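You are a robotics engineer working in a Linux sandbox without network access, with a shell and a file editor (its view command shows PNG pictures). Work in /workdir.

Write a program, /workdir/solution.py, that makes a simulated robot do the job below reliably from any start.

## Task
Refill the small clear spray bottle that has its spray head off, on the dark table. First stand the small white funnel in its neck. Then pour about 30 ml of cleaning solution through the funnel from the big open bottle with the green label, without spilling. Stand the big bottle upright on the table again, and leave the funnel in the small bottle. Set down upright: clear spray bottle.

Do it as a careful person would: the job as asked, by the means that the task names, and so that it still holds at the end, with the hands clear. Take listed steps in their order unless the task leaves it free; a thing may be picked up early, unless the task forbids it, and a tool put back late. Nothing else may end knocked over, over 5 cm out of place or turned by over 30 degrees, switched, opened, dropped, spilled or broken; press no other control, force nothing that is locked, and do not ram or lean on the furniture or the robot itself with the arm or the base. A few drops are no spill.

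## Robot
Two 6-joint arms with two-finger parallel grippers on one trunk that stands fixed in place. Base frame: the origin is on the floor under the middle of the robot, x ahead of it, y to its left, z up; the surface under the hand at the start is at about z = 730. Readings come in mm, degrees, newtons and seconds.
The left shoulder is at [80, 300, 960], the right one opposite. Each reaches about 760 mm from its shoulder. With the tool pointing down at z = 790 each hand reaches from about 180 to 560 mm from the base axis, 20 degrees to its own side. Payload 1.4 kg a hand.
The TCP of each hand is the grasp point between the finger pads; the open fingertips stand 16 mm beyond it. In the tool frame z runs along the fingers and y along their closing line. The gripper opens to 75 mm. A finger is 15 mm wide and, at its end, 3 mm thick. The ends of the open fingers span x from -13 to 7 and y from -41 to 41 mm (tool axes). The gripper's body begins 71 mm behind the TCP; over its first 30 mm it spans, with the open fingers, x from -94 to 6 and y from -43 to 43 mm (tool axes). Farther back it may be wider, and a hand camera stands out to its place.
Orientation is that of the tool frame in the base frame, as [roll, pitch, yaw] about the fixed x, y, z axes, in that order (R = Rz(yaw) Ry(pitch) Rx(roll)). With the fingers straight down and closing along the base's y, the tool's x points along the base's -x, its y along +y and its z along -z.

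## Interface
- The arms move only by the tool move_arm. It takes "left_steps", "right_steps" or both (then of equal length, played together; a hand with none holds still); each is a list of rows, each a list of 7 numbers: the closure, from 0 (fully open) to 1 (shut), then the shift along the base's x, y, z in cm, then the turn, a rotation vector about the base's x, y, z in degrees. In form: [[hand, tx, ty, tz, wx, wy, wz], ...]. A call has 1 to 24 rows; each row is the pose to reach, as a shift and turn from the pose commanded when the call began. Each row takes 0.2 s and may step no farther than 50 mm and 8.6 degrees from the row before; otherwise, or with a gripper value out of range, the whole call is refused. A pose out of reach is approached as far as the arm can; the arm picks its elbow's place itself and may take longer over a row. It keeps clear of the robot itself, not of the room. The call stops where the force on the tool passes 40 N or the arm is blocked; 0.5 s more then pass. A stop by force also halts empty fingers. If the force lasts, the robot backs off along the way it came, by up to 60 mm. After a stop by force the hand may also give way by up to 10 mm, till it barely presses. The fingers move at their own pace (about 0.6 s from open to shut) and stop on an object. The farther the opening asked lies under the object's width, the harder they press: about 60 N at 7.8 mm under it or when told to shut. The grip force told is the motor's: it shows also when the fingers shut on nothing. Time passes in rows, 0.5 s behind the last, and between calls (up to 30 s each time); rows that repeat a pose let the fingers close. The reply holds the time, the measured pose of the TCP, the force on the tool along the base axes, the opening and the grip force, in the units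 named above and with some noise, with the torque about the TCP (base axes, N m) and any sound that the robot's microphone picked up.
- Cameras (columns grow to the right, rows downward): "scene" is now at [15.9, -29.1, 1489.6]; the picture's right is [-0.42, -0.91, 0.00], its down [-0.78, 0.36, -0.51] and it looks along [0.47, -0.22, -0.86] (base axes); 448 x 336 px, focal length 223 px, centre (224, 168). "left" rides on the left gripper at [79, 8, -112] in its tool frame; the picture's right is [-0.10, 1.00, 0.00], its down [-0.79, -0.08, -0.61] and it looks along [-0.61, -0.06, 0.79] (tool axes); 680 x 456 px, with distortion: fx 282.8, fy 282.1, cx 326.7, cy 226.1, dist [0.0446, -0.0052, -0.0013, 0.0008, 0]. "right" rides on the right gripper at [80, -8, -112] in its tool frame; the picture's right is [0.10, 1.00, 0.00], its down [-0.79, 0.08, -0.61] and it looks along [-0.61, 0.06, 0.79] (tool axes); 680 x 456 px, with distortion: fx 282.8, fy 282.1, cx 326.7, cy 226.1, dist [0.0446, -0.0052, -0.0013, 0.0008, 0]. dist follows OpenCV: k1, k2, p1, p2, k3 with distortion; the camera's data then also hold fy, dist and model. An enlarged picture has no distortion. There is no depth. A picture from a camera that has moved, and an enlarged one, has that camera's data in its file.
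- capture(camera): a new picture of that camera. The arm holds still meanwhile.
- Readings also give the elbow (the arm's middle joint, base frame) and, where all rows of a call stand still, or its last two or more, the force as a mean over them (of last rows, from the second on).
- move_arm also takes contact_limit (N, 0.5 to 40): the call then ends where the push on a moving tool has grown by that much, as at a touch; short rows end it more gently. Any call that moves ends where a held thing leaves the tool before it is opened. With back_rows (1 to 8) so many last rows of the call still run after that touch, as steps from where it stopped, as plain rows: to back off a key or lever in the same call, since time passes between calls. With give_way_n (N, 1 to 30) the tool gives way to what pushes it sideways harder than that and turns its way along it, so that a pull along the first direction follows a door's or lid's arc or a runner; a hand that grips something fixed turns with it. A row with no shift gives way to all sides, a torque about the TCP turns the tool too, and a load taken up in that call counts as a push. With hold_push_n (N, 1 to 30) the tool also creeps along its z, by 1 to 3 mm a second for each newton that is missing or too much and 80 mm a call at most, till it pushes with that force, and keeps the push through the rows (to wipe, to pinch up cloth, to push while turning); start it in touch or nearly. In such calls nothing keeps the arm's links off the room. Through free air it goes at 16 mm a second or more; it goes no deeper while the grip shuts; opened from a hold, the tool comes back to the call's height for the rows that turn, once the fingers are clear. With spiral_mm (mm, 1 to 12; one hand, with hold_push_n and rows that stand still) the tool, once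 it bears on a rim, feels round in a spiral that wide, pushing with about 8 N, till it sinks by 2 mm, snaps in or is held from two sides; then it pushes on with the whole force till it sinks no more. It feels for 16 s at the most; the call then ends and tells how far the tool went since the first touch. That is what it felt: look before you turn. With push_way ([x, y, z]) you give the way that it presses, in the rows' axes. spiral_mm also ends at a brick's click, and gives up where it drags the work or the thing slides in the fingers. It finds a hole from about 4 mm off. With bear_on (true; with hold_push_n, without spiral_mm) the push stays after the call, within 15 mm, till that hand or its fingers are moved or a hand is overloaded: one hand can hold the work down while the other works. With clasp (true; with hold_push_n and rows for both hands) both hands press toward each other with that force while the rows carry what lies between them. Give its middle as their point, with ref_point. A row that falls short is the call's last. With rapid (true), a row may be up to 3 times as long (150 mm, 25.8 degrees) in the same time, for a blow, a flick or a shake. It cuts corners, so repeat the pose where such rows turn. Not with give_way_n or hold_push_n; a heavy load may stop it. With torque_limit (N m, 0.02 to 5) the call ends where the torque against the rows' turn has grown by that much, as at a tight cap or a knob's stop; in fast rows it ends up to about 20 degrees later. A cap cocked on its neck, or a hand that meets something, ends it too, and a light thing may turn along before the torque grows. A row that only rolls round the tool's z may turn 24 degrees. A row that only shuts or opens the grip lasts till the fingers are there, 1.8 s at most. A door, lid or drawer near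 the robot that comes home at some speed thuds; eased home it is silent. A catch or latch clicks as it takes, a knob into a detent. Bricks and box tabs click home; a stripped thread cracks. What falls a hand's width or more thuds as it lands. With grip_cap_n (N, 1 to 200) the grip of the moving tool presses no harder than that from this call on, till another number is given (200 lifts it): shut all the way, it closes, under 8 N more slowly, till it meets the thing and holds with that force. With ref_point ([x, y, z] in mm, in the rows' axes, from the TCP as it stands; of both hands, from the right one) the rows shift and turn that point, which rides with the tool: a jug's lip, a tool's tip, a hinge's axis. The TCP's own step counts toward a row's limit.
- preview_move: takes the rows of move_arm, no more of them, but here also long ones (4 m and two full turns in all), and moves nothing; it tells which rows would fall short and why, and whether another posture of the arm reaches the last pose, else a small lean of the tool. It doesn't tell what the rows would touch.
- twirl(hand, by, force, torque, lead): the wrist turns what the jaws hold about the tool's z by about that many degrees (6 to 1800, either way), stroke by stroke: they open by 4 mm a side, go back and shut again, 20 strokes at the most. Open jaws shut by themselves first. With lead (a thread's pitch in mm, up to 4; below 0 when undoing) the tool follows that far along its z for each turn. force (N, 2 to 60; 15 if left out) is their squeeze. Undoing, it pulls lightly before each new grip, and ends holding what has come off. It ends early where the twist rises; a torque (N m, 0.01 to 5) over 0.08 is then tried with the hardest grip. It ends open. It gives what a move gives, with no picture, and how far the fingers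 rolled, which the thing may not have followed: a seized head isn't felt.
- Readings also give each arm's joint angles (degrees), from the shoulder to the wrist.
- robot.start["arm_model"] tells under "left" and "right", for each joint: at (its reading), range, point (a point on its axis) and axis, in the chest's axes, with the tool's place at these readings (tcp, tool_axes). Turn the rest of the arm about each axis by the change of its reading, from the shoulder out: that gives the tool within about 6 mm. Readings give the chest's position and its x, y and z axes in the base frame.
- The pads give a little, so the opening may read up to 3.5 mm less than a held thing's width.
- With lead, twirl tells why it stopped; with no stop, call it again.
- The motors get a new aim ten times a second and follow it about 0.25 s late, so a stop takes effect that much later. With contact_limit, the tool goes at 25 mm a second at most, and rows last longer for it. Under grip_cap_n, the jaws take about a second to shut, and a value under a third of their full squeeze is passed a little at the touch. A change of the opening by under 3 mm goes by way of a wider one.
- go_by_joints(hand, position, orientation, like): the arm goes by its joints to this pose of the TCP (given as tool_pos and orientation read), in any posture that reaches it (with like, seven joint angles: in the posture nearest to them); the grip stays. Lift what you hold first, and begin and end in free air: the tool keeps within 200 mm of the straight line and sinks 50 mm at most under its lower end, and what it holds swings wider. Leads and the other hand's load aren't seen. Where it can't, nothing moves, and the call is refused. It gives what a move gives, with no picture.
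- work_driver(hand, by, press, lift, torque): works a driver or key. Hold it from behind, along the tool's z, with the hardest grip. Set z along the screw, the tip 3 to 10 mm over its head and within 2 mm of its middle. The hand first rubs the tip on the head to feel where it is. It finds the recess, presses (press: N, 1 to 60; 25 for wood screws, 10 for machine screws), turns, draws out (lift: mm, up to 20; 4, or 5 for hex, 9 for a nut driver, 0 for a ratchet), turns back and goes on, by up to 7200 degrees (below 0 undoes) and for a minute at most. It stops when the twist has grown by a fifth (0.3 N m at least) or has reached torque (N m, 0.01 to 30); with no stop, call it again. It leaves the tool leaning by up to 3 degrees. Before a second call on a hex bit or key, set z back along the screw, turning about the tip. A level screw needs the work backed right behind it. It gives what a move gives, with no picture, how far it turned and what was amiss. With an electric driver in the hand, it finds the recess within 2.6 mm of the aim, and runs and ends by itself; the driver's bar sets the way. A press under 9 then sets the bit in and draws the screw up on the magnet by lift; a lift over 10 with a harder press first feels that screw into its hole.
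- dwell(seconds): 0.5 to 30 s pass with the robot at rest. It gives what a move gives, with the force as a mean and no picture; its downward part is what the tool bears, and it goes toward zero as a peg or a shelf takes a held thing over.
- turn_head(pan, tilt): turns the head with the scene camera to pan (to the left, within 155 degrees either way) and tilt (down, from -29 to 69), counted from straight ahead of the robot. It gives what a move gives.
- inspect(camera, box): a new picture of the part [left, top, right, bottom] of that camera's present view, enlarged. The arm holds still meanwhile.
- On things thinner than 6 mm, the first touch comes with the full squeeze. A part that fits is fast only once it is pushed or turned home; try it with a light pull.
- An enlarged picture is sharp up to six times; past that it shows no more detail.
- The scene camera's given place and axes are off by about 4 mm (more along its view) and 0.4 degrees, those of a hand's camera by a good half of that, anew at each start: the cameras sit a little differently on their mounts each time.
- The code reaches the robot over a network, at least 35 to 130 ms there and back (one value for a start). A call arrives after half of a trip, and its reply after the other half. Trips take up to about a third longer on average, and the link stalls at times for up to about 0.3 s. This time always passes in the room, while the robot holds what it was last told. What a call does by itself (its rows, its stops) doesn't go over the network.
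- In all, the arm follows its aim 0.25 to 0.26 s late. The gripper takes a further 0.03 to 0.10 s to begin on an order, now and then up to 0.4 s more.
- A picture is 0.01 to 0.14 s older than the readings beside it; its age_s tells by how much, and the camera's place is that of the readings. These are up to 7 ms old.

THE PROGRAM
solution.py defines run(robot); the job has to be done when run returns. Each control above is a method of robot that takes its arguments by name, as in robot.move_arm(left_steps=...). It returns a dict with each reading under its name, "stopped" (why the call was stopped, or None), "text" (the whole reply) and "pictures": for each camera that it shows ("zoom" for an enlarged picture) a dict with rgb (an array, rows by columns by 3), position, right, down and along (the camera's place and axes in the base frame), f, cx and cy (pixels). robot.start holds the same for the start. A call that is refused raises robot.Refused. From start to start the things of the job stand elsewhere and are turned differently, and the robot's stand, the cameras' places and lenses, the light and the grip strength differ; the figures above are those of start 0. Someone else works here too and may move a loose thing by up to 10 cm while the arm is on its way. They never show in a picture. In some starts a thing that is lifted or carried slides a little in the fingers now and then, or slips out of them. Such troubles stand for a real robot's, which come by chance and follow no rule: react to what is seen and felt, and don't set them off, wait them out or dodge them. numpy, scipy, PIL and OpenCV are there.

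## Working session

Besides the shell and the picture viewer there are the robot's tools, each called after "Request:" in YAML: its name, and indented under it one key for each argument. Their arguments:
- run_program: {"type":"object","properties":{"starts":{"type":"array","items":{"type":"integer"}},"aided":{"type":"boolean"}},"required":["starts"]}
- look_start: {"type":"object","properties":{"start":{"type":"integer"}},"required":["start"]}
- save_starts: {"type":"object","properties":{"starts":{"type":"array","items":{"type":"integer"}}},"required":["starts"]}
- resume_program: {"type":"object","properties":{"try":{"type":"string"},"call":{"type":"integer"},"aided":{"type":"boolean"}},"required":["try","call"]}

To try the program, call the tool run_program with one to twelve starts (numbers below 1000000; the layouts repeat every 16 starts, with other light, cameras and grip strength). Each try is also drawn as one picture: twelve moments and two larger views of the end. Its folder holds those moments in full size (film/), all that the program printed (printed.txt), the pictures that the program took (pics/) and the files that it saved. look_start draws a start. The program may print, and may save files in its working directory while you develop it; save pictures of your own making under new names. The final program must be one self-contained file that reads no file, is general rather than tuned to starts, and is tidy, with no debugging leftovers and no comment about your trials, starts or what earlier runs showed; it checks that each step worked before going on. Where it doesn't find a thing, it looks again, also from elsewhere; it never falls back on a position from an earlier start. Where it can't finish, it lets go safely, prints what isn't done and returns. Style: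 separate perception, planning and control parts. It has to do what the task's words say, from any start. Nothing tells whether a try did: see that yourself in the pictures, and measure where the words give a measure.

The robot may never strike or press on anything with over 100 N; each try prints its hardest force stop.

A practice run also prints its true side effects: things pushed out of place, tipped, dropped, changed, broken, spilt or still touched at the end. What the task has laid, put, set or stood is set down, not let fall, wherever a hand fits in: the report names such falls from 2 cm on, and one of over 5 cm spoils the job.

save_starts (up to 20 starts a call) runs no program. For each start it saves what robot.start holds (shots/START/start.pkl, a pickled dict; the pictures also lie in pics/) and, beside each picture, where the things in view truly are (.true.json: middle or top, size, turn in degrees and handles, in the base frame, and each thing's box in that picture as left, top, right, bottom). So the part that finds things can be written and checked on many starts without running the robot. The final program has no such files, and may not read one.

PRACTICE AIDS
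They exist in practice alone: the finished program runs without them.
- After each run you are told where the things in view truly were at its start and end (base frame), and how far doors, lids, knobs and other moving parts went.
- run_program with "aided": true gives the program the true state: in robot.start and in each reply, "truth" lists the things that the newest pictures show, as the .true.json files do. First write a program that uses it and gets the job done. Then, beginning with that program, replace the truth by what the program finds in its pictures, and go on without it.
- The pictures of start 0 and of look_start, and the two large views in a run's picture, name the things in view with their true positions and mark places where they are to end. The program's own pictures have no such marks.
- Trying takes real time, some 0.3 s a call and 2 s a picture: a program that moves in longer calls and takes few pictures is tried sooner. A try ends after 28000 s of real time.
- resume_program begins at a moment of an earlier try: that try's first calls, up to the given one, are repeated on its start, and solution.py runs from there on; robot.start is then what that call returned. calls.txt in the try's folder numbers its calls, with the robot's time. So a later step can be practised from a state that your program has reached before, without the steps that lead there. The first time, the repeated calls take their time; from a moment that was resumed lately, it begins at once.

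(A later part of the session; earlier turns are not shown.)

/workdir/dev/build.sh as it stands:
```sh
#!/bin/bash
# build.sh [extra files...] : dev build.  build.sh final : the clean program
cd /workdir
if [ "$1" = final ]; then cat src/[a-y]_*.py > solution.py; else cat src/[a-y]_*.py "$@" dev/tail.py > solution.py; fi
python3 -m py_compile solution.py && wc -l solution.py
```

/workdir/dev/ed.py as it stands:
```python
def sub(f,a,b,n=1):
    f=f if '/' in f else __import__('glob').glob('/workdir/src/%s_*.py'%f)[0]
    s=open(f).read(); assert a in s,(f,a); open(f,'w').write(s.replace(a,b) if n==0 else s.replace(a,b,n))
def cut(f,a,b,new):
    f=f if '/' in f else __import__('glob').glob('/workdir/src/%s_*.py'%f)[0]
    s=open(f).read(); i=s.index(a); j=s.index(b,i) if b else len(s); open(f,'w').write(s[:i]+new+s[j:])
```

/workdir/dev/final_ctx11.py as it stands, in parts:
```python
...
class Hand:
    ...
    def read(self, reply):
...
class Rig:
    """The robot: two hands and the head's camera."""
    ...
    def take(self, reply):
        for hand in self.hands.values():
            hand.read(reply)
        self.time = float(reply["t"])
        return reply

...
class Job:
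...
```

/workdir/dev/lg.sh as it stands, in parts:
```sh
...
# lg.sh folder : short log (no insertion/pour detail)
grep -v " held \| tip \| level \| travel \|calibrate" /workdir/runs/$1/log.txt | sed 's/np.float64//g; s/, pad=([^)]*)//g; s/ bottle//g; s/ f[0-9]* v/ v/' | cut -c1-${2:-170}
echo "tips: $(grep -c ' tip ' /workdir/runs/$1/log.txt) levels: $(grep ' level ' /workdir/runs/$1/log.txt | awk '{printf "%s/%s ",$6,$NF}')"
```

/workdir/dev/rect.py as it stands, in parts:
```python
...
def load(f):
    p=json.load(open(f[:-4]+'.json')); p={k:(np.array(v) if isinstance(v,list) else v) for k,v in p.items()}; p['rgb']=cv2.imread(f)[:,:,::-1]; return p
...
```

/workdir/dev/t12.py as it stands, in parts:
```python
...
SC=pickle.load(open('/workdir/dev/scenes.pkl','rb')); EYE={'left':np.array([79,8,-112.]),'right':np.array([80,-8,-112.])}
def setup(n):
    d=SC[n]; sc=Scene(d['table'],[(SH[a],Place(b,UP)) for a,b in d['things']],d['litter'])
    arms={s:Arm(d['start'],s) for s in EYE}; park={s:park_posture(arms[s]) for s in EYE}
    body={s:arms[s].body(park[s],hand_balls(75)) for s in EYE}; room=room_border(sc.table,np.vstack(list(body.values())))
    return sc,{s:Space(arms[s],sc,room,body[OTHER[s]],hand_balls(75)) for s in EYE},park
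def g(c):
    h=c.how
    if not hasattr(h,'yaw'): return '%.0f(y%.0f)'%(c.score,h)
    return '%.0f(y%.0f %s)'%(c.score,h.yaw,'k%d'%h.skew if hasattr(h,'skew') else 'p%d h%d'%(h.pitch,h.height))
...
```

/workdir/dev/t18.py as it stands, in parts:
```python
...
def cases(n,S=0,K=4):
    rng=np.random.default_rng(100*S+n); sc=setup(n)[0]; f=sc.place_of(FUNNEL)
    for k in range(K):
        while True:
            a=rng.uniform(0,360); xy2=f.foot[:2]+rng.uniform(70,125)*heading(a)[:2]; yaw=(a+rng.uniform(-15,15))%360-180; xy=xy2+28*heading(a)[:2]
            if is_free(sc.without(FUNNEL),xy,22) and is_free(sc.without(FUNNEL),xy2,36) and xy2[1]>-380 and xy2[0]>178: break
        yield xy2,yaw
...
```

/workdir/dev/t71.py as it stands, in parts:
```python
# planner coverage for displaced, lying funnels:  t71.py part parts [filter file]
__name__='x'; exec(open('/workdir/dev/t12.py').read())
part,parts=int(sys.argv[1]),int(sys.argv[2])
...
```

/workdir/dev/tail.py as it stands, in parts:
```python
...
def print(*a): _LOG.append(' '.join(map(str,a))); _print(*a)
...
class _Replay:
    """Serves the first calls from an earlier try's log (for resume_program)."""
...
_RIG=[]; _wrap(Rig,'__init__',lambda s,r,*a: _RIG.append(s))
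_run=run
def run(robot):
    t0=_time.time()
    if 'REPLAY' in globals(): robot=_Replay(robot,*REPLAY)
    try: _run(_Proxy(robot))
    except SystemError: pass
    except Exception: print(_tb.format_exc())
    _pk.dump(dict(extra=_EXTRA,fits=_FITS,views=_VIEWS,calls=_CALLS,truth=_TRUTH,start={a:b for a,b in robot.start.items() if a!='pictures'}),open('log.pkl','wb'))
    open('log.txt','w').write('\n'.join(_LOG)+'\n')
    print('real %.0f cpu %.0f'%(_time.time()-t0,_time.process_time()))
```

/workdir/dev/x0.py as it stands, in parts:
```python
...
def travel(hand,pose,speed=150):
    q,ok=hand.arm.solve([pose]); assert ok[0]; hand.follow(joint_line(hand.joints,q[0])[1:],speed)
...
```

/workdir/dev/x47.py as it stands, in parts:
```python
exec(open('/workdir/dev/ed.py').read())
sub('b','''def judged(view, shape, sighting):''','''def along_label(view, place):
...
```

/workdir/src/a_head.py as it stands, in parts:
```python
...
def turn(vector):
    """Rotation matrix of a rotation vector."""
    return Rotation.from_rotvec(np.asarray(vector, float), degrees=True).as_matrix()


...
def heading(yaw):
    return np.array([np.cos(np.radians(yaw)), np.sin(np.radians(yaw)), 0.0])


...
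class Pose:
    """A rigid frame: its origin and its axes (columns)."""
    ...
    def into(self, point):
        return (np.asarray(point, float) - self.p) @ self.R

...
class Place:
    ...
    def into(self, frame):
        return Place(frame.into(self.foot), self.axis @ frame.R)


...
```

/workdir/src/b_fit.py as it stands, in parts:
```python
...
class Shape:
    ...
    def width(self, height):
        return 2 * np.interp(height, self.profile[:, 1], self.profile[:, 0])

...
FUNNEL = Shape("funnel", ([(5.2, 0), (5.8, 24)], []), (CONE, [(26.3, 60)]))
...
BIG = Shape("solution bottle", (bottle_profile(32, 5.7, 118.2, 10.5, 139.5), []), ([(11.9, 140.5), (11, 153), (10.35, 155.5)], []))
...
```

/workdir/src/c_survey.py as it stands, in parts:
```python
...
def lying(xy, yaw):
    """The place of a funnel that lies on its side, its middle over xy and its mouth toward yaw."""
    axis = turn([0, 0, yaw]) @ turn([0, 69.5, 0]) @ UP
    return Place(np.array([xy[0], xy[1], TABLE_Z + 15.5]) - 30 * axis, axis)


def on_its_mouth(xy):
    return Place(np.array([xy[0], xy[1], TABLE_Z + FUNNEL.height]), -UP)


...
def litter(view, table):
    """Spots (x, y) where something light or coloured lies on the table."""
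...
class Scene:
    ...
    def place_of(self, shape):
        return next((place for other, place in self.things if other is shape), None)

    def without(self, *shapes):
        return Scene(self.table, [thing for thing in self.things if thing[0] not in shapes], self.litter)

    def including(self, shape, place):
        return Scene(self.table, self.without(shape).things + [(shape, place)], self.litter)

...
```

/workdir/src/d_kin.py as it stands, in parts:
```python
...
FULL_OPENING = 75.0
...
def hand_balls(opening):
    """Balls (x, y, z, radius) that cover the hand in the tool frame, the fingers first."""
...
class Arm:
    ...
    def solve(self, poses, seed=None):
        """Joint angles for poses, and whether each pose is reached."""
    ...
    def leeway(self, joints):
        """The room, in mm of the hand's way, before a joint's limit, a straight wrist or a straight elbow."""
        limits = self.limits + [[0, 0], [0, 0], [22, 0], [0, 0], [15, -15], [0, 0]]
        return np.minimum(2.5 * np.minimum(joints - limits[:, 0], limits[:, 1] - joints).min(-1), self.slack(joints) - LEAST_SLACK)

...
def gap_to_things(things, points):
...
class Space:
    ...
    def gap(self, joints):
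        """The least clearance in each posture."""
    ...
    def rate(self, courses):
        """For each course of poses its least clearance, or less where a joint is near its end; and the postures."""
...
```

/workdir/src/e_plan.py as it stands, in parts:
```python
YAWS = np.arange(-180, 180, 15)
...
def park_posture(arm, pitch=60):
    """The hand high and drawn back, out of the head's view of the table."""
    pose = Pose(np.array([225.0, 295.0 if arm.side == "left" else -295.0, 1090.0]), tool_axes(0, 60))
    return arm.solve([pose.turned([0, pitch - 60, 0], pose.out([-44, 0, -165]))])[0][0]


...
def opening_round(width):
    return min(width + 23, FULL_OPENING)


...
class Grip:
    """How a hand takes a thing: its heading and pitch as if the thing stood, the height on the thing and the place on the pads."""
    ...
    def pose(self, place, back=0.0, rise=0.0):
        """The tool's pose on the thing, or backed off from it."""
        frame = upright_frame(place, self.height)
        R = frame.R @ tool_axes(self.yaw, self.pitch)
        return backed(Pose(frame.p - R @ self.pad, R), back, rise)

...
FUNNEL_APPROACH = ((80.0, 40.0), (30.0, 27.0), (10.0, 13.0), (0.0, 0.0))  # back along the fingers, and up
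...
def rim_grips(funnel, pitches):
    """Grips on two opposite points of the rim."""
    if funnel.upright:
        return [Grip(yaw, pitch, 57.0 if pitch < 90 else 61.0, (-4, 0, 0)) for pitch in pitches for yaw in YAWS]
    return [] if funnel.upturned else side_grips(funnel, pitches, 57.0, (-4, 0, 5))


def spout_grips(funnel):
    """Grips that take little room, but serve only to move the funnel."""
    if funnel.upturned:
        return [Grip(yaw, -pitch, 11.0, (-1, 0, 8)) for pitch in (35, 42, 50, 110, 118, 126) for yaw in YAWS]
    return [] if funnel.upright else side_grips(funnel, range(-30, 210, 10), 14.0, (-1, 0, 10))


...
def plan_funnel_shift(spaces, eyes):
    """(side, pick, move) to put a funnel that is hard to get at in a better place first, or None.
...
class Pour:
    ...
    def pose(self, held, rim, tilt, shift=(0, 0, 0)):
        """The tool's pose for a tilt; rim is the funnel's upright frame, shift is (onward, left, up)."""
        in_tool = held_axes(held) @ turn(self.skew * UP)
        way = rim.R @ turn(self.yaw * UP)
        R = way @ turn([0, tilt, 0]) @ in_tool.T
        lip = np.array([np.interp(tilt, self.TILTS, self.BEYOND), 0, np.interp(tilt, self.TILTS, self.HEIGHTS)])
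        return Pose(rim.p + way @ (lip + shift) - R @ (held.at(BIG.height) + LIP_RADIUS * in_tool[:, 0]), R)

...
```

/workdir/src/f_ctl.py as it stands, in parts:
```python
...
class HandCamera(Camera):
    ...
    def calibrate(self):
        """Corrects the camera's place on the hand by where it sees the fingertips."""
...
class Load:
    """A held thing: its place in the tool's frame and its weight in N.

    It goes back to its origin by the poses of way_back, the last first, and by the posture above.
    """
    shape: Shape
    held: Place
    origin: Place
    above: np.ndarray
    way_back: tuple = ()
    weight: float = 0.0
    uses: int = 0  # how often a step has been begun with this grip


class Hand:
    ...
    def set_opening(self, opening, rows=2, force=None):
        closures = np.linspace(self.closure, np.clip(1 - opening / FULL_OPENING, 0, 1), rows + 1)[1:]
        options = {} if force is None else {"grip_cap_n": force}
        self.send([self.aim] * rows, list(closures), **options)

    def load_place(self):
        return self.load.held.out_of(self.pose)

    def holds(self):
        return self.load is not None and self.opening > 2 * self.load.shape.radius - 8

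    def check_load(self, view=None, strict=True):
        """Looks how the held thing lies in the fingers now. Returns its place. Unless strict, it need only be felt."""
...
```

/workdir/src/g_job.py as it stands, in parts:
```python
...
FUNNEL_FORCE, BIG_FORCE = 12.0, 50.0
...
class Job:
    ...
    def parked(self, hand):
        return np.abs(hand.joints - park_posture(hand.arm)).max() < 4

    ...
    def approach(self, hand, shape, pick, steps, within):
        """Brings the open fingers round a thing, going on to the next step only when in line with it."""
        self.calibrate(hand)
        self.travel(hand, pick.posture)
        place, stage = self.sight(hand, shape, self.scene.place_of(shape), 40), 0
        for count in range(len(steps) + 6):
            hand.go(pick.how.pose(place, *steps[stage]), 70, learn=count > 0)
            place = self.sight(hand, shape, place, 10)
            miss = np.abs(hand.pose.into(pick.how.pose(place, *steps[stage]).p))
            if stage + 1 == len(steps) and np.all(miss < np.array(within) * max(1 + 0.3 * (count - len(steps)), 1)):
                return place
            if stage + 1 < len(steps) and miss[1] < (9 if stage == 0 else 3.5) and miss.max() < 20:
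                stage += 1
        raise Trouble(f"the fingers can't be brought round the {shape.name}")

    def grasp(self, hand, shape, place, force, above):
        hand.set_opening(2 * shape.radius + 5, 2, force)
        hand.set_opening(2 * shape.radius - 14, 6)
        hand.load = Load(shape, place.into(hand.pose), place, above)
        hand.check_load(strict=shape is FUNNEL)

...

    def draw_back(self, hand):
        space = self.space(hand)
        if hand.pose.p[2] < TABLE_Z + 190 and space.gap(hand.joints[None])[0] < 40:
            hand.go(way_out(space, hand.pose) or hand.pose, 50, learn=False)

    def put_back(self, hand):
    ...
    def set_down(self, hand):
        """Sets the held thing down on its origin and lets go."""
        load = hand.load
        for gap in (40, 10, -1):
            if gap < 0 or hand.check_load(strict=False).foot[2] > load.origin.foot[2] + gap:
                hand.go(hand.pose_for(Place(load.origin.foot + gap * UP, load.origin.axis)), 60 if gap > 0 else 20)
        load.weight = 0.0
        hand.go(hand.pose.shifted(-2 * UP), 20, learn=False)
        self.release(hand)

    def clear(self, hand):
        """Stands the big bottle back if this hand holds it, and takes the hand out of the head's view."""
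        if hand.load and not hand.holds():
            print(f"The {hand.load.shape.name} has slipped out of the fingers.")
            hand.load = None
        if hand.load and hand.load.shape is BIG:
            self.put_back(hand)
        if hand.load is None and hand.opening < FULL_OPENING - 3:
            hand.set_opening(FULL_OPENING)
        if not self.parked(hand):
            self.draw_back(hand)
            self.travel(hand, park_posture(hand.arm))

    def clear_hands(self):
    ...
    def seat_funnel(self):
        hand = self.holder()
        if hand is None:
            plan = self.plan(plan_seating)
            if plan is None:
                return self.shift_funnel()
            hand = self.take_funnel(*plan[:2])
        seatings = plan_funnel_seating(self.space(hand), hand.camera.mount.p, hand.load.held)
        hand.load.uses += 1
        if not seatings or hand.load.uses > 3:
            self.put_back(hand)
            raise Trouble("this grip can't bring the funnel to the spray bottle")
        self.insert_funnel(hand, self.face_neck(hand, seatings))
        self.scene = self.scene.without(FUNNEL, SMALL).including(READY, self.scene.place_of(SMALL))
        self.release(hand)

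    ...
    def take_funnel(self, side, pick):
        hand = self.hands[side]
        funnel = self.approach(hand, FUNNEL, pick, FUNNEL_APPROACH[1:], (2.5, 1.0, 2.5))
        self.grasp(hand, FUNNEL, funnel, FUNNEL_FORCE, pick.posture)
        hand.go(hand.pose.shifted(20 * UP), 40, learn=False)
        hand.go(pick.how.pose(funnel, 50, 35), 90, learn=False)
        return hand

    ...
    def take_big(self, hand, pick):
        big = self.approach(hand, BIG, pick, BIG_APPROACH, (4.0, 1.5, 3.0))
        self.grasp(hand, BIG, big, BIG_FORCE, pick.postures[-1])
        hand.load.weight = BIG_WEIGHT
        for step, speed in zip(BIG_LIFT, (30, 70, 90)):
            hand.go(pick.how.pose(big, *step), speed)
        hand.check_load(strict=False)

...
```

```bash
cd /workdir; cat > /tmp/a.py <<'EOF'
__name__='x'; exec(open('/workdir/dev/t12.py').read())
sc,sp,park=setup(7); f=lying((229,161),163); print(sc.litter[np.linalg.norm(sc.litter-(229,161),axis=1)<200])
sc=sc.without(FUNNEL)
for side in sp:
  for grips in (rim_grips(f,range(-30,210,10)),spout_grips(f)):
    s=replace(sp[side],scene=sc,hand=hand_balls(opening_round(FUNNEL.width(grips[0].height))))
    room,j=s.rate([[gr.pose(f,*st) for st in FUNNEL_APPROACH] for gr in grips])
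    for i in np.argsort(-room)[:2]: print(side,grips[i].yaw,grips[i].pitch,grips[i].height,room[i].round(1),s.gap(j[i]),s.arm.leeway(j[i]))
EOF
python3 /tmp/a.py
cat > dev/t74.py <<'EOF'
# planner coverage for upturned funnels
__name__='x'; exec(open('/workdir/dev/t12.py').read())
rng=np.random.default_rng(2); cases=[]
for n in sorted(SC):
    f=[b for a,b in SC[n]['things'] if a=='funnel'][0]
    for k in range(3): cases.append((n,f[:2]+rng.uniform(10,110)*heading(rng.uniform(0,360))[:2]))
for n,xy in cases[int(sys.argv[1])::2]:
    sc,sp,park=setup(n)
    if xy[0]<175 or gap_to_things(sc.without(FUNNEL).things,np.array([[*xy,735.]]))[0]<35: continue
    sc=sc.including(FUNNEL,on_its_mouth(xy)); t0=time.time(); o='NONE'
    for lg in (6,2,-2):
        p=plan_funnel_shift({k:replace(v,scene=sc,least_gap=lg) for k,v in sp.items()},EYE)
        if p:
            R=turn(p[2].how[1])@p[1].how.pose(sc.place_of(FUNNEL)).R
            o="shift %s %s -> %.0f %s end pitch %.0f"%(p[0],g(p[1]),p[2].score,np.round(p[2].how).tolist(),np.degrees(np.arctan2(-R[2,2],-R[2,0]))); break
    print(n,xy.round(),'lg',lg,o,'%.0fs'%(time.time()-t0),flush=True)
EOF
export OMP_NUM_THREADS=1; (timeout 560 python3 dev/t74.py 0 > /tmp/c0.txt &  timeout 560 python3 dev/t74.py 1 > /tmp/c1.txt; wait); cat /tmp/c0.txt /tmp/c1.txt | sort -n
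```

```text
[[210. 126.]
 [210. 140.]
 [210. 154.]
 [210. 168.]
 [210. 182.]
 [210. 196.]
 [210. 210.]
 [224. 126.]
 [224. 140.]
 [224. 154.]
 [224. 168.]
 [224. 182.]
 [224. 196.]
 [224. 210.]
 [238. 140.]
 [238. 154.]
 [238. 168.]
 [238. 182.]
 [238. 196.]
 [252. 168.]]
left 323.0 190 57.0 -6.9 [50.68 25.62  0.2  -6.95] [10.69 44.73 61.67 72.29]
left 333.0 190 57.0 -7.3 [57.19 32.72  5.6  -7.25] [20.91 55.08 72.42 83.41]
left 333.0 170 14.0 -10.8 [ 82.38  26.13  -4.75 -10.79] [ 61.52  96.46 114.77 126.66]
left 333.0 180 14.0 -10.8 [ 93.11  27.26  -5.88 -10.83] [36.35 70.09 87.12 97.92]
right 153.0 -30 57.0 -6.3 [71.88 24.19  0.48 -6.31] [ 2.34 20.53 28.02 31.79]
right 143.0 -30 57.0 -6.7 [58.16 17.15 -1.36 -6.73] [ 9.47 31.72 40.41 44.68]
right 333.0 170 14.0 -10.8 [ 82.38  26.13  -4.75 -10.79] [54.04 62.78 64.7  64.97]
right 333.0 180 14.0 -10.8 [ 95.22  27.26  -5.88 -10.83] [40.5  50.35 52.51 52.74]
0 [397. -38.] lg 6 shift left 28(y45 p-126 h11) -> 12 [[-17.0, 93.0, 0.0], [91.0, -24.0, -97.0]] end pitch 134 2s
0 [485. -22.] lg 6 shift left 27(y60 p-126 h11) -> 12 [[-50.0, 132.0, 0.0], [83.0, 0.0, -50.0]] end pitch 134 2s
1 [ 295. -225.] lg 6 shift left 28(y75 p-126 h11) -> 9 [[85.0, 225.0, 0.0], [80.0, -22.0, -50.0]] end pitch 134 2s
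1 [ 343. -184.] lg 6 shift left 27(y90 p-126 h11) -> 10 [[37.0, 184.0, 0.0], [72.0, -42.0, -50.0]] end pitch 134 2s
1 [ 355. -140.] lg 6 shift right 28(y-30 p-126 h11) -> 13 [[25.0, 85.0, 0.0], [-85.0, 23.0, 74.0]] end pitch 134 1s
2 [235. -70.] lg 6 shift left 27(y90 p-126 h11) -> 12 [[90.0, 125.0, 0.0], [78.0, -21.0, -25.0]] end pitch 134 1s
2 [243. -11.] lg 6 shift left 27(y90 p-126 h11) -> 13 [[82.0, 66.0, 0.0], [78.0, -21.0, -25.0]] end pitch 134 1s
2 [252. -19.] lg 2 shift left 27(y75 p-118 h11) -> -1 [[73.0, 19.0, 0.0], [80.0, -22.0, -50.0]] end pitch 142 2s
3 [323. 209.] lg 6 shift right 28(y-60 p-126 h11) -> 6 [[2.0, -264.0, 0.0], [27.0, 100.0, -119.0]] end pitch 134 1s
3 [383. 114.] lg 6 shift left 11(y30 p-126 h11) -> 12 [[-113.0, 51.0, 0.0], [72.0, 42.0, -50.0]] end pitch 134 1s
3 [386. 257.] lg 6 shift left 28(y0 p-126 h11) -> 14 [[-61.0, 18.0, 0.0], [-62.0, 62.0, 74.0]] end pitch 134 1s
4 [326. -57.] lg 6 shift right 28(y-45 p-126 h11) -> 14 [[-1.0, -53.0, 0.0], [-80.0, 22.0, 50.0]] end pitch 134 1s
4 [363.  10.] lg 6 shift right 28(y-45 p-126 h11) -> 15 [[17.0, -10.0, 0.0], [-0.0, 87.0, -74.0]] end pitch 134 1s
4 [383. -22.] lg 6 shift left 28(y45 p-126 h11) -> 12 [[52.0, -88.0, 0.0], [-24.0, 91.0, 97.0]] end pitch 134 6s
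5 [ 342. -139.] lg 2 shift right 28(y-30 p-118 h11) -> -0 [[-17.0, 29.0, 0.0], [-85.0, 23.0, 74.0]] end pitch 142 2s
5 [ 426. -200.] lg 6 shift right 28(y-15 p-126 h11) -> 12 [[-46.0, 90.0, 0.0], [-91.0, 24.0, 97.0]] end pitch 134 2s
6 [ 208. -127.] lg 6 shift left 22(y-30 p-50 h11) -> 20 [[117.0, 127.0, 0.0], [-73.0, -73.0, -119.0]] end pitch 50 2s
6 [194. -26.] lg 6 shift right 21(y30 p-50 h11) -> 21 [[131.0, 81.0, 0.0], [23.0, -85.0, 74.0]] end pitch 50 2s
6 [231. -97.] lg 6 shift left 24(y-30 p-50 h11) -> 21 [[94.0, 97.0, 0.0], [-73.0, -73.0, -119.0]] end pitch 50 2s
7 [177.  68.] lg 6 shift right 9(y30 p-42 h11) -> 21 [[148.0, 42.0, 0.0], [23.0, -85.0, 74.0]] end pitch 58 1s
7 [228. 134.] lg 6 shift right 9(y-90 p-126 h11) -> 6 [[97.0, 86.0, 0.0], [-27.0, 100.0, -119.0]] end pitch 134 2s
7 [283. 128.] lg 6 shift right 24(y45 p-50 h11) -> 24 [[42.0, -18.0, 0.0], [24.0, -91.0, 97.0]] end pitch 50 1s
8 [188.  38.] lg 6 shift right 19(y30 p-50 h11) -> 22 [[137.0, 17.0, 0.0], [23.0, -85.0, 74.0]] end pitch 50 1s
8 [284.  21.] lg 2 shift right 27(y-60 p-118 h11) -> -3 [[41.0, -131.0, 0.0], [-83.0, 0.0, 50.0]] end pitch 142 3s
8 [316. -69.] lg 6 shift left 28(y60 p-126 h11) -> 11 [[9.0, 124.0, 0.0], [0.0, 94.0, 97.0]] end pitch 134 2s
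9 [210. -72.] lg 6 shift right 25(y30 p-50 h11) -> 22 [[115.0, 17.0, 0.0], [23.0, -85.0, 74.0]] end pitch 50 1s
9 [220.  45.] lg 6 shift left 24(y-30 p-50 h11) -> 23 [[105.0, 10.0, 0.0], [-23.0, -85.0, -74.0]] end pitch 50 1s
9 [251. -11.] lg 2 shift left 27(y75 p-118 h11) -> -1 [[74.0, 11.0, 0.0], [80.0, -22.0, -50.0]] end pitch 142 2s
10 [534. -10.] lg 6 shift right 28(y-30 p-126 h11) -> 11 [[-154.0, -45.0, 0.0], [-85.0, 23.0, 74.0]] end pitch 134 2s
10 [539.  25.] lg 6 shift left 28(y30 p-126 h11) -> 9 [[-49.0, -25.0, 0.0], [-47.0, 81.0, 97.0]] end pitch 134 7s
10 [581.  46.] lg 6 shift left 28(y30 p-126 h11) -> 8 [[-91.0, -46.0, 0.0], [-47.0, 81.0, 97.0]] end pitch 134 8s
11 [546.  -1.] lg 6 shift left 28(y30 p-126 h11) -> 12 [[-111.0, 56.0, 0.0], [-23.0, 85.0, 74.0]] end pitch 134 2s
11 [570.  45.] lg 6 shift left 28(y30 p-126 h11) -> 11 [[-135.0, 10.0, 0.0], [-23.0, 85.0, 74.0]] end pitch 134 1s
11 [645.  16.] lg -2 NONE 0s
12 [285. 158.] lg 2 shift right 28(y-60 p-118 h11) -> -5 [[40.0, -158.0, 0.0], [-0.0, 94.0, -97.0]] end pitch 142 2s
12 [289. 194.] lg 6 shift right 28(y-75 p-126 h11) -> 4 [[36.0, -194.0, 0.0], [-80.0, -22.0, 50.0]] end pitch 134 1s
12 [377. 302.] lg 2 shift left 28(y0 p-118 h11) -> -1 [[3.0, -27.0, 0.0], [62.0, 62.0, -74.0]] end pitch 142 2s
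14 [ 404. -140.] lg 6 shift right 28(y-30 p-126 h11) -> 13 [[-79.0, -25.0, 0.0], [-72.0, 42.0, 50.0]] end pitch 134 2s
14 [474. -99.] lg 6 shift left 28(y45 p-126 h11) -> 14 [[-39.0, -11.0, 0.0], [-24.0, 91.0, 97.0]] end pitch 134 6s
15 [ 370. -203.] lg 6 shift left 28(y60 p-126 h11) -> 9 [[-45.0, -17.0, 0.0], [0.0, 94.0, 97.0]] end pitch 134 3s
15 [ 378. -223.] lg 6 shift right 28(y-15 p-126 h11) -> 14 [[2.0, 58.0, 0.0], [-76.0, 44.0, 74.0]] end pitch 134 2s
15 [ 393. -206.] lg 6 shift right 28(y-15 p-126 h11) -> 14 [[-13.0, 41.0, 0.0], [-76.0, 44.0, 74.0]] end pitch 134 2s
```

```bash
cd /workdir; cat > /tmp/e.py <<'EOF'
exec(open('/workdir/dev/ed.py').read())
sub('e','[Grip(yaw, -pitch, 11.0, (-1, 0, 8)) for pitch in (35, 42, 50, 110, 118, 126) for yaw in YAWS]','[Grip(yaw, pitch - 180, 11.0, (-1, 0, 8)) for pitch in (36, 45, 54, 126, 134) for yaw in YAWS]')
sub('f','''    """A held thing: its place in the tool's frame and its weight in N.
''','''    """A held thing: its place in the tool's frame, its width between the pads and its weight in N.
''')
sub('f','''    held: Place
    origin: Place
''','''    held: Place
    width: float
    origin: Place
''')
sub('f','self.opening > 2 * self.load.shape.radius - 8','self.opening > self.load.width - 8')
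sub('g','''        self.calibrate(hand)
        self.travel(hand, pick.posture)
        place, stage''','''        self.calibrate(hand)
        hand.open_round(shape.width(pick.how.height))
        self.travel(hand, pick.posture)
        place, stage''')
sub('f','''    def load_place(self):
''','''    def open_round(self, width):
        if abs(self.opening - opening_round(width)) > 3:
            self.set_opening(opening_round(width), 5)

    def load_place(self):
''')
cut('g','    def grasp(self','    def draw_back(','''    def grasp(self, hand, shape, place, pick, force, above):
        width = shape.width(pick.how.height)
        hand.set_opening(width + 5, 2, force)
        hand.set_opening(width - 14, 6)
        hand.load = Load(shape, place.into(hand.pose), width, place, above)
        hand.check_load(strict=shape is FUNNEL)

    def release(self, hand):
        width, hand.load = hand.load.width, None
        hand.open_round(width)

''')
sub('g','''            hand.load = None
        if hand.load and hand.load.shape is BIG:
            self.put_back(hand)
        if hand.load is None and hand.opening < FULL_OPENING - 3:
            hand.set_opening(FULL_OPENING)
        if not self.parked(hand):
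            self.draw_back(hand)
            self.travel(hand, park_posture(hand.arm))
''','''            self.release(hand)
        if hand.load and hand.load.shape is BIG:
            self.put_back(hand)
        if not self.parked(hand):
            self.draw_back(hand)
            self.travel(hand, park_posture(hand.arm))
        if hand.load is None:
            hand.open_round(FULL_OPENING)
''')
sub('g','if not seatings or hand.load.uses > 3:','if not seatings or hand.load.uses > 3 or hand.load.width < FUNNEL.radius:')
sub('g','self.grasp(hand, FUNNEL, funnel, FUNNEL_FORCE, pick.posture)','self.grasp(hand, FUNNEL, funnel, pick, FUNNEL_FORCE, pick.posture)')
sub('g','self.grasp(hand, BIG, big, BIG_FORCE, pick.postures[-1])','self.grasp(hand, BIG, big, pick, BIG_FORCE, pick.postures[-1])')
EOF
python3 /tmp/e.py; grep -n "radius" src/g_job.py src/f_ctl.py; sed -n 1,40p runs/044_start186/calls.txt | cut -c1-110; cat dev/x0.py | head -40
```

```text
src/g_job.py:208:        if not seatings or hand.load.uses > 3 or hand.load.width < FUNNEL.radius:
1 2.4 s move_arm
2 4.8 s move_arm
3 6.0 s turn_head
4 6.1 s inspect
5 6.2 s inspect
6 6.3 s inspect
7 6.4 s inspect
8 6.5 s inspect
9 6.6 s inspect
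10 6.7 s inspect
11 15.0 s move_arm
12 15.1 s inspect
13 19.6 s move_arm
14 19.7 s inspect
15 21.8 s move_arm
16 21.9 s inspect
17 22.1 s inspect
18 24.8 s move_arm
19 29.6 s move_arm
20 30.7 s turn_head
21 30.8 s inspect
22 30.9 s inspect
23 31.0 s inspect
24 31.1 s inspect
25 31.2 s inspect
26 31.3 s inspect
27 31.4 s inspect
28 45.5 s move_arm
29 45.6 s inspect
30 50.5 s move_arm
31 50.6 s inspect
32 50.9 s inspect
33 56.4 s move_arm
34 57.5 s turn_head
35 57.6 s inspect
36 57.7 s inspect
37 57.8 s inspect
38 57.9 s inspect
39 58.0 s inspect
40 58.0 s inspect

def look(camera,shape,guess,reach,tilt_sd=4,view=None):
    view=view or camera.zoom(shape.surface(guess,count=12),reach*0.8+3)
    d=np.linalg.norm(guess.at(shape.height/2)-view.frame.p)
    n=int(reach/d/0.04)
    start=search(view,shape,guess,reach,1+0.03*np.arange(-n,n+1))
    return fit(view,shape,start,guess,max(reach/2,5),tilt_sd)
def grasp_pose(place,height,R,pad):
    R=turn(turn_between(UP,place.axis))@R
    return Pose(place.at(height)-R@pad,R)
def travel(hand,pose,speed=150):
    q,ok=hand.arm.solve([pose]); assert ok[0]; hand.follow(joint_line(hand.joints,q[0])[1:],speed)
def pour_pose(F,grip,yaw,psi,tilt,height=30,before=5):
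    way=heading(yaw); ax=np.cross(UP,way)
    Rb=turn(tilt*ax)@turn([0,0,yaw-psi])
    lip_local=turn([0,0,psi])@np.array([10.5,0,155.5])
    lip=F+UP*height-way*before
    fr=Pose(lip-Rb@lip_local,Rb)
    return Pose(fr.out(grip.p),Rb@grip.R)
def resumed(robot,n,*parts):
    import pickle,glob
    robot.start=pickle.load(open(f'/workdir/shots/{n}/start.pkl','rb'))
    calls=[]
    for run,call in parts:
        L=pickle.load(open(glob.glob(f'/workdir/runs/{run:03d}_*')[0]+'/log.pkl','rb'))
        if not calls: robot.start.update(L['start'])
        calls+=L['calls'][:call]
    rig=Rig(robot)
    for name,k,r in calls:
        if name=='move_arm':
            for s,h in rig.hands.items():
                if s+'_steps' in k:
                    row=k[s+'_steps'][-1]; h.aim=Pose(h.aim.p+10*np.array(row[1:4]),turn(row[4:])@h.aim.R); h.closure=row[0]
            rig.take(r)
    for h in rig.hands.values():
        h.aim_joints=h.arm.solve([h.aim],h.joints)[0][0]; h.sag=h.joints-h.aim_joints
    return rig
```

```bash
cd /workdir; cat > /tmp/e.py <<'EOF'
exec(open('/workdir/dev/ed.py').read())
sub('g','''        hand.set_opening(width + 5, 2, force)
        hand.set_opening(width - 14, 6)
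        hand.load = Load(shape, place.into(hand.pose), width, place, above)
''','''        hand.load = Load(shape, place.into(hand.pose), width, place, above)
        hand.set_opening(width + 5, 2, force)
        hand.set_opening(width - 14, 6)
''')
sub('/workdir/dev/tail.py','''    if 'REPLAY' in globals(): robot=_Replay(robot,*REPLAY)
''','''    if 'REPLAY' in globals(): robot=_Replay(robot,*REPLAY)
    if 'RESUME' in globals(): _resume(robot,*RESUME)
''')
sub('/workdir/dev/tail.py','''_run=run
''','''def _resume(robot,run,n):
    """Starts afresh from the moment after call n of an earlier try (hands empty)."""
    d='/workdir/runs/'+run; L=_pk.load(open(d+'/log.pkl','rb'))
    def pic(f): p=_json.load(open(f[:-4]+'.json')); p['rgb']=cv2.imread(f)[:,:,::-1]; return p
    now=robot.start; robot.start=dict(L['start'],pictures={c:pic(d+'/pics/000_%s.png'%c) for c in('left','right','scene')})
    init=Rig.__init__
    def again(s,r):
        init(s,r)
        for name,k,reply in L['calls'][:n]:
            s.take(reply)
            for side,h in s.hands.items():
                if side+'_steps' in k:
                    row=k[side+'_steps'][-1]; h.aim=Pose(h.aim.p+10*np.array(row[1:4]),turn(row[4:])@h.aim.R); h.closure=row[0]
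        s.take(now)
        for h in s.hands.values(): h.command=h.arm.solve([h.aim],h.joints)[0][0]; print('aim off',h.aim.p-h.pose.p)
    Rig.__init__=again
_run=run
''')
EOF
python3 /tmp/e.py; cat > dev/x70.py <<'EOF'
RESUME=('044_start186',19)
ATTEMPTS=7
def _stop(self): self.poured=30
Job.fill=_stop
EOF
dev/build.sh dev/x70.py
```

```text
2192 solution.py
```

Request:
resume_program:
  try: "044_start186"
  call: 19
  aided: true

```text
start 186: the program ran to its end; ended at 30 s after 0 calls; force stops 0; side effects: none; picture: runs/045_start186/film.png
truly, at the start (base frame, mm): small white funnel middle [529.0, -3.0, 760.0], turned -111.0 degrees; white-topped spray bottle middle [537.0, -252.0, 777.0], turned -132.0 degrees; solution bottle middle [701.0, -279.0, 808.0], turned -96.0 degrees; dark table top [600.0, 292.0, 730.0], turned -180.0 degrees; white spray button middle [504.0, -234.0, 740.0], slid to -0.0 (shut 0.0, open 5.0); white spray head middle [533.0, -222.0, 740.0], turned -68.0 degrees; pink spray button middle [617.0, -181.0, 837.0], slid to -0.0 (shut 0.0, open 5.0); pink spray head middle [617.0, -181.0, 805.0], turned -140.0 degrees; dip tube of the white head middle [581.0, -205.0, 737.0], turned to 0.3 degrees (shut -32.0, open 32.0); blue spray button middle [470.0, 650.0, 837.0], slid to -0.0 (shut 0.0, open 5.0); pink-topped spray bottle middle [617.0, -181.0, 776.0], turned -140.0 degrees; blue spray head middle [470.0, 650.0, 805.0], turned 0.0 degrees; dip tube of the pink head middle [620.0, -179.0, 756.0], turned to -0.1 degrees (shut -32.0, open 32.0); purple spray button middle [674.0, -173.0, 837.0], slid to -0.0 (shut 0.0, open 5.0)
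truly, at the end (base frame, mm): small white funnel middle [540.0, -25.0, 760.0], turned -167.0 degrees; white-topped spray bottle middle [537.0, -252.0, 777.0], turned -132.0 degrees; solution bottle middle [701.0, -279.0, 808.0], turned -96.0 degrees; dark table top [600.0, 292.0, 730.0], turned -180.0 degrees
truly, parts that move: white spray button slides from 0 (shut) to 5 (open) mm: -0 at the start, -0 to -0 on the way, -0 at the end; pink spray button slides from 0 (shut) to 5 (open) mm: -0 at the start, -0 to -0 on the way, -0 at the end; dip tube of the white head turns from -32 (shut) to 32 (open) degrees: 0.3 at the start, 0.3 to 0.3 on the way, 0.3 at the end; blue spray button slides from 0 (shut) to 5 (open) mm: -0 at the start, -0 to -0 on the way, -0 at the end; dip tube of the pink head turns from -32 (shut) to 32 (open) degrees: -0.1 at the start, -0.1 to -0.1 on the way, -0.1 at the end; purple spray button slides from 0 (shut) to 5 (open) mm: -0 at the start, -0 to -0 on the way, -0 at the end; dip tube of the purple head turns from -32 (shut) to 32 (open) degrees: -0.1 at the start, -0.1 to -0.1 on the way, -0.1 at the end
Traceback (most recent call last):
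  File "solution.py", line 2187, in run
    try: _run(_Proxy(robot))
         ~~~~^^^^^^^^^^^^^^^
  File "solution.py", line 2070, in run
    job = Job(robot)
  File "solution.py", line 1660, in __init__
    self.robot, self.rig = robot, Rig(robot)
                                  ~~~^^^^^^^
  File "solution.py", line 2175, in again
    s.take(reply)
    ~~~~~~^^^^^^^
  File "solution.py", line 1611, in take
    hand.read(reply)
    ~~~~~~~~~^^^^^^^
  File "solution.py", line 1466, in read
    self.pose = Pose(np.array(reply[f"{self.side}_tool_pos"], float),
                              ~~~~~^^^^^^^^^^^^^^^^^^^^^^^^^
KeyError: 'left_tool_pos'

real 0 cpu 0
```

```bash
cd /workdir; python3 - <<'EOF'
exec(open('/workdir/dev/ed.py').read())
sub('/workdir/dev/tail.py',"            s.take(reply)\n","            if 'left_tool_pos' in reply: s.take(reply)\n")
EOF
dev/build.sh dev/x70.py
```

```text
2192 solution.py
```

Request:
resume_program:
  try: "044_start186"
  call: 19
  aided: true

```text
start 186: the program ran to its end; ended at 178 s after 118 calls; force stops 0; side effects: none; picture: runs/046_start186/film.png
truly, at the start (base frame, mm): small white funnel middle [529.0, -3.0, 760.0], turned -111.0 degrees; white-topped spray bottle middle [537.0, -252.0, 777.0], turned -132.0 degrees; solution bottle middle [701.0, -279.0, 808.0], turned -96.0 degrees; dark table top [600.0, 292.0, 730.0], turned -180.0 degrees; white spray button middle [504.0, -234.0, 740.0], slid to -0.0 (shut 0.0, open 5.0); white spray head middle [533.0, -222.0, 740.0], turned -68.0 degrees; pink spray button middle [617.0, -181.0, 837.0], slid to -0.0 (shut 0.0, open 5.0); pink spray head middle [617.0, -181.0, 805.0], turned -140.0 degrees; dip tube of the white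 head middle [581.0, -205.0, 737.0], turned to 0.3 degrees (shut -32.0, open 32.0); blue spray button middle [470.0, 650.0, 837.0], slid to -0.0 (shut 0.0, open 5.0); pink-topped spray bottle middle [617.0, -181.0, 776.0], turned -140.0 degrees; blue spray head middle [470.0, 650.0, 805.0], turned 0.0 degrees; dip tube of the pink head middle [620.0, -179.0, 756.0], turned to -0.1 degrees (shut -32.0, open 32.0); purple spray button middle [674.0, -173.0, 837.0], slid to -0.0 (shut 0.0, open 5.0)
truly, at the end (base frame, mm): small white funnel middle [537.0, -252.0, 828.0], turned -134.0 degrees; white-topped spray bottle middle [537.0, -253.0, 777.0], turned -132.0 degrees; solution bottle middle [701.0, -279.0, 808.0], turned -96.0 degrees; dark table top [600.0, 292.0, 730.0], turned -180.0 degrees
truly, parts that move: white spray button slides from 0 (shut) to 5 (open) mm: -0 at the start, -0 to -0 on the way, -0 at the end; pink spray button slides from 0 (shut) to 5 (open) mm: -0 at the start, -0 to -0 on the way, -0 at the end; dip tube of the white head turns from -32 (shut) to 32 (open) degrees: 0.3 at the start, 0.3 to 0.3 on the way, 0.3 at the end; blue spray button slides from 0 (shut) to 5 (open) mm: -0 at the start, -0 to -0 on the way, -0 at the end; dip tube of the pink head turns from -32 (shut) to 32 (open) degrees: -0.1 at the start, -0.1 to -0.1 on the way, -0.1 at the end; purple spray button slides from 0 (shut) to 5 (open) mm: -0 at the start, -0 to -0 on the way, -0 at the end; dip tube of the purple head turns from -32 (shut) to 32 (open) degrees: -0.1 at the start, -0.1 to -0.1 on the way, -0.1 at the end; flip lid of the solution bottle turns from 0 (shut) to 150 (open) degrees: -0 at the start, -0 to -0 on the way, -0 at the end
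aim off [0.8 0.9 0.2]
aim off [-1.9 -0.7 -1.5]
Done: the funnel stands in the spray bottle, which holds about 30 ml.
real 272 cpu 37
```

```bash
cd /workdir; grep -v " tip \|calibrate" runs/046_start186/log.txt | sed 's/np.float64//g' | cut -c1-210 | head -70
```

```text
aim off [0.8 0.9 0.2]
aim off [-1.9 -0.7 -1.5]
 32.8 #10 f62 v2 survey [('funnel', [538.0, -22.0]), ('spray bottle', [529.0, -249.0]), ('capped bottle', [610.0, -178.0]), ('capped bottle', [667.0, -171.0]), ('solution bottle', [693.0, -277.0])]
 32.8 #10 f62 v2 plan None
 32.8 #10 f62 v2 plan ['right', '28 Grip(yaw=(-30), pitch=-135, height=11.0, pad=(-1, 0, 8))', '21 (array([-157.5,   22.1,    0. ]), array([ 22.6,  84.5, -73.7]))']
 47.2 #11 f62 v2 travel right [ 293.8 -296.2 1128. ] lag [-0.1 -0.4  0.3 -0.   0.2 -0.1]
 54.2 #14 f63 v3 travel right [482.2 -55.1 881.1] lag [-0.1 -0.2 -0.   0.5 -0.1 -0.1]
 54.2 #15 f66 v4 sight right funnel [544.7 -26.5 784.4] [-1.5 -2.1] s0.91 m0.94 F[540, -25, 760] t180
 56.4 #17 f69 v5 sight right funnel [545.5 -25.8 785.4] [-1.4 -2.1] s1.00 m0.95 F[540, -25, 760] t180
 58.0 #19 f72 v6 sight right funnel [544.5 -21.9 786.2] [-1. -2.] s1.00 m0.94 F[540, -25, 760] t180
 59.4 #21 f75 v7 sight right funnel [543.9 -20.1 786.3] [-1.1 -1.9] s1.00 m0.94 F[540, -25, 760] t180
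 60.5 #23 f78 v8 sight right funnel [544.1 -20.  786.8] [-1.1 -1.9] s1.00 m0.95 F[540, -25, 760] t180
 64.4 #26 f81 v9 held [32.8  0.1 39.3] [40.5  0.3 40.5] s0.77 m0.93 open 10.2 14.3 | at [543.1 -20.9 757. ] t178.0 F[540, -25, 760] t180
 66.1 #27 f81 v9    go err [-2.  -1.7 -7.4] [-0.2  0.6  0.1]
 68.0 #28 f81 v9 move origin 21 (array([-157.5,   22.1,    0. ]), array([ 22.6,  84.5, -73.7]))
 75.2 #30 f81 v9 travel right [390.9 -20.1 825.8] lag [ 0.   0.6 -0.1 -0.2  0.3 -0.3]
 75.2 #31 f84 v10 held [32.9  0.  39.3] [40.5  0.2 40.5] s0.77 m0.89 open 10.3 14.4 | at [379.3  -0.4 817. ] t100.3 F[378, -1, 823] t99
 76.8 #33 f87 v11 held [32.9  0.  39.4] [40.6  0.1 40.4] s0.77 m0.94 open 10.3 14.4 | at [384.9   1.2 795.3] t98.5 F[385, 0, 802] t97
 90.0 #39 f87 v11 travel right [ 225.4 -295.1 1090. ] lag [-0.1  0.1 -0.  -0.1 -0.1  0.1]
 92.9 #48 f150 v13 survey [('funnel', [401.0, -31.0]), ('spray bottle', [529.0, -249.0]), ('capped bottle', [610.0, -178.0]), ('capped bottle', [667.0, -171.0]), ('solution bottle', [694.0, -277.0])]
 92.9 #48 f150 v13 plan ['right', '6 Grip(yaw=(109.45329164581938), pitch=40, height=57.0, pad=(-4, 0, 5))', '28 15']
111.3 #50 f150 v13 travel right [353.2  33.7 876.7] lag [-0.2 -0.2 -0.1 -0.4 -0.5 -0.2]
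111.3 #51 f153 v14 sight right funnel [412.5 -37.5 747.2] [-27.8  47. ] s1.00 m0.97 F[391, -10, 745] t70
113.5 #53 f156 v15 sight right funnel [411.8 -36.4 745.7] [-27.4  47.2] s1.00 m0.92 F[391, -10, 745] t70
115.3 #55 f159 v16 sight right funnel [410.7 -34.4 745.3] [-27.4  47.2] s1.00 m0.95 F[391, -10, 745] t70
116.7 #57 f162 v17 sight right funnel [410.  -32.3 745.4] [-27.4  47.1] s1.00 m0.94 F[391, -10, 745] t70
120.7 #60 f165 v18 held [-4.4 -0.1  4.4] [-43.7  -1.8 -37. ] s0.83 m0.92 open 50.0 13.5 | at [397.4  -8.5 753.4] t71.5 F[393, -12, 745] t69
122.5 #61 f165 v18    go err [-2.3 -3.5 -7.2] [-1.2  0.7  0.2]
124.3 #62 f165 v18    go err [-1.7 -3.3 -6.4] [-1.4  1.   0.1]
131.7 #64 f165 v18 travel right [ 395.7 -284.5  914.2] lag [ 0.3  0.2 -0.6  0.7  0.5  0.1]
131.7 #65 f168 v19 held [-3.9 -0.1  3.6] [-43.8  -1.8 -36.9] s0.83 m0.87 open 50.0 13.7 | at [ 400.6 -283.3  887.8] t0.5 F[397, -282, 895] t2
136.8 #67 f174 v20 held [-3.8 -0.1  3.5] [-43.9  -1.8 -36.8] s0.83 m0.86 open 50.0 13.4 | at [ 536.7 -259.1  864.2] t3.6 F[533, -262, 870] t1
138.3 #69 f180 v21 held [-3.9 -0.2  3.6] [-43.9  -1.9 -36.8] s0.83 m0.89 open 50.0 13.6 | at [ 538.3 -254.6  859.6] t4.0 F[535, -257, 866] t2
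139.7 #71 f186 v22 held [-4.1 -0.1  3.9] [-43.9  -1.8 -36.8] s0.83 m0.88 open 50.0 13.0 | at [ 539.6 -252.6  855.4] t4.1 F[535, -255, 862] t2
141.2 #73 f192 v23 held [-4.1 -0.1  4. ] [-43.9  -1.8 -36.8] s0.83 m0.89 open 50.0 13.4 | at [ 541.1 -252.2  853. ] t4.1 F[537, -255, 859] t2
142.7 #75 f198 v24 held [-4.1 -0.1  4. ] [-43.8  -1.8 -36.9] s0.83 m0.90 open 50.0 13.9 | at [ 541.9 -250.4  852.2] t3.9 F[537, -253, 858] t2
144.1 #77 f204 v25 held [-3.8 -0.1  3.5] [-43.8  -1.8 -36.8] s0.83 m0.89 open 50.0 13.7 | at [ 542.9 -250.3  852.3] t3.6 F[539, -253, 859] t1
145.8 #79 f210 v26 held [-4.1 -0.1  3.9] [-43.8  -1.8 -36.9] s0.83 m0.89 open 50.0 13.8 | at [ 541.5 -249.8  854.8] t4.6 F[537, -252, 861] t2
147.2 #81 f216 v27 held [-4.2 -0.1  4.1] [-43.8  -1.8 -36.8] s0.83 m0.90 open 50.0 13.3 | at [ 543.6 -249.4  855. ] t4.3 F[539, -252, 861] t2
148.7 #83 f222 v28 held [-4.  -0.1  3.8] [-43.8  -1.8 -36.9] s0.83 m0.89 open 50.0 13.6 | at [ 542.9 -251.   853.6] t4.4 F[539, -252, 860] t2
150.2 #85 f228 v29 held [-4.1 -0.1  4. ] [-43.8  -1.8 -36.9] s0.83 m0.88 open 50.0 13.6 | at [ 541.9 -251.5  851. ] t4.5 F[538, -252, 857] t2
151.7 #87 f234 v30 held [-4.2 -0.1  4. ] [-43.8  -1.8 -36.9] s0.83 m0.88 open 50.0 13.6 | at [ 541.4 -251.7  849.4] t4.5 F[537, -252, 856] t2
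153.1 #89 f240 v31 held [-4.2 -0.1  4.1] [-43.8  -1.8 -36.9] s0.83 m0.88 open 50.0 13.3 | at [ 542.2 -251.3  848.2] t4.4 F[538, -252, 855] t2
154.5 #91 f246 v32 held [-4.5 -0.1  4.4] [-43.8  -1.8 -36.9] s0.83 m0.88 open 50.0 13.3 | at [ 542.1 -251.6  845.5] t4.3 F[537, -252, 852] t2
156.0 #93 f252 v33 held [-4.4 -0.1  4.3] [-43.8  -1.7 -36.9] s0.83 m0.90 open 50.0 13.9 | at [ 541.2 -251.9  843.8] t4.5 F[536, -252, 850] t2
157.4 #95 f258 v34 held [-4.2 -0.2  4.1] [-43.8  -1.9 -36.9] s0.83 m0.79 open 50.0 13.4 | at [ 541.2 -252.   837. ] t4.4 F[537, -252, 843] t2
158.9 #97 f264 v35 held [-3.7  0.   3.4] [-43.9  -1.7 -36.8] s0.83 m0.80 open 50.0 13.9 | at [ 541.1 -253.1  830.2] t4.4 F[537, -254, 837] t2
160.3 #99 f270 v36 held [-3.5  0.1  3.1] [-43.8  -1.6 -36.9] s0.82 m0.85 open 50.0 13.5 | at [ 540.1 -253.2  823.7] t4.4 F[536, -254, 830] t2
168.8 #102 f273 v36 travel right [ 224.6 -294.6 1090.4] lag [ 0.1  0.1 -0.2  0.2 -0.   0.2]
169.9 #110 f302 v38 survey [('capped bottle', [610.0, -178.0]), ('spray bottle with the funnel', [530.0, -250.0]), ('capped bottle', [667.0, -171.0]), ('solution bottle', [694.0, -277.0])]
176.9 #118 f331 v40 survey [('capped bottle', [610.0, -178.0]), ('spray bottle with the funnel', [530.0, -250.0]), ('capped bottle', [667.0, -171.0]), ('solution bottle', [694.0, -277.0])]
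Done: the funnel stands in the spray bottle, which holds about 30 ml.
```

```bash
cd /workdir; sed -n 17,25p runs/044_start185/calls.txt; sed -i "s/RESUME=.*/RESUME=('044_start185',22)/" dev/x70.py; dev/build.sh dev/x70.py
```

```text
17 29.8 s inspect
18 32.2 s move_arm
19 32.3 s inspect
20 32.6 s inspect
21 35.2 s move_arm
22 39.7 s move_arm
23 40.9 s turn_head
24 41.0 s inspect
25 41.1 s inspect
2192 solution.py
```

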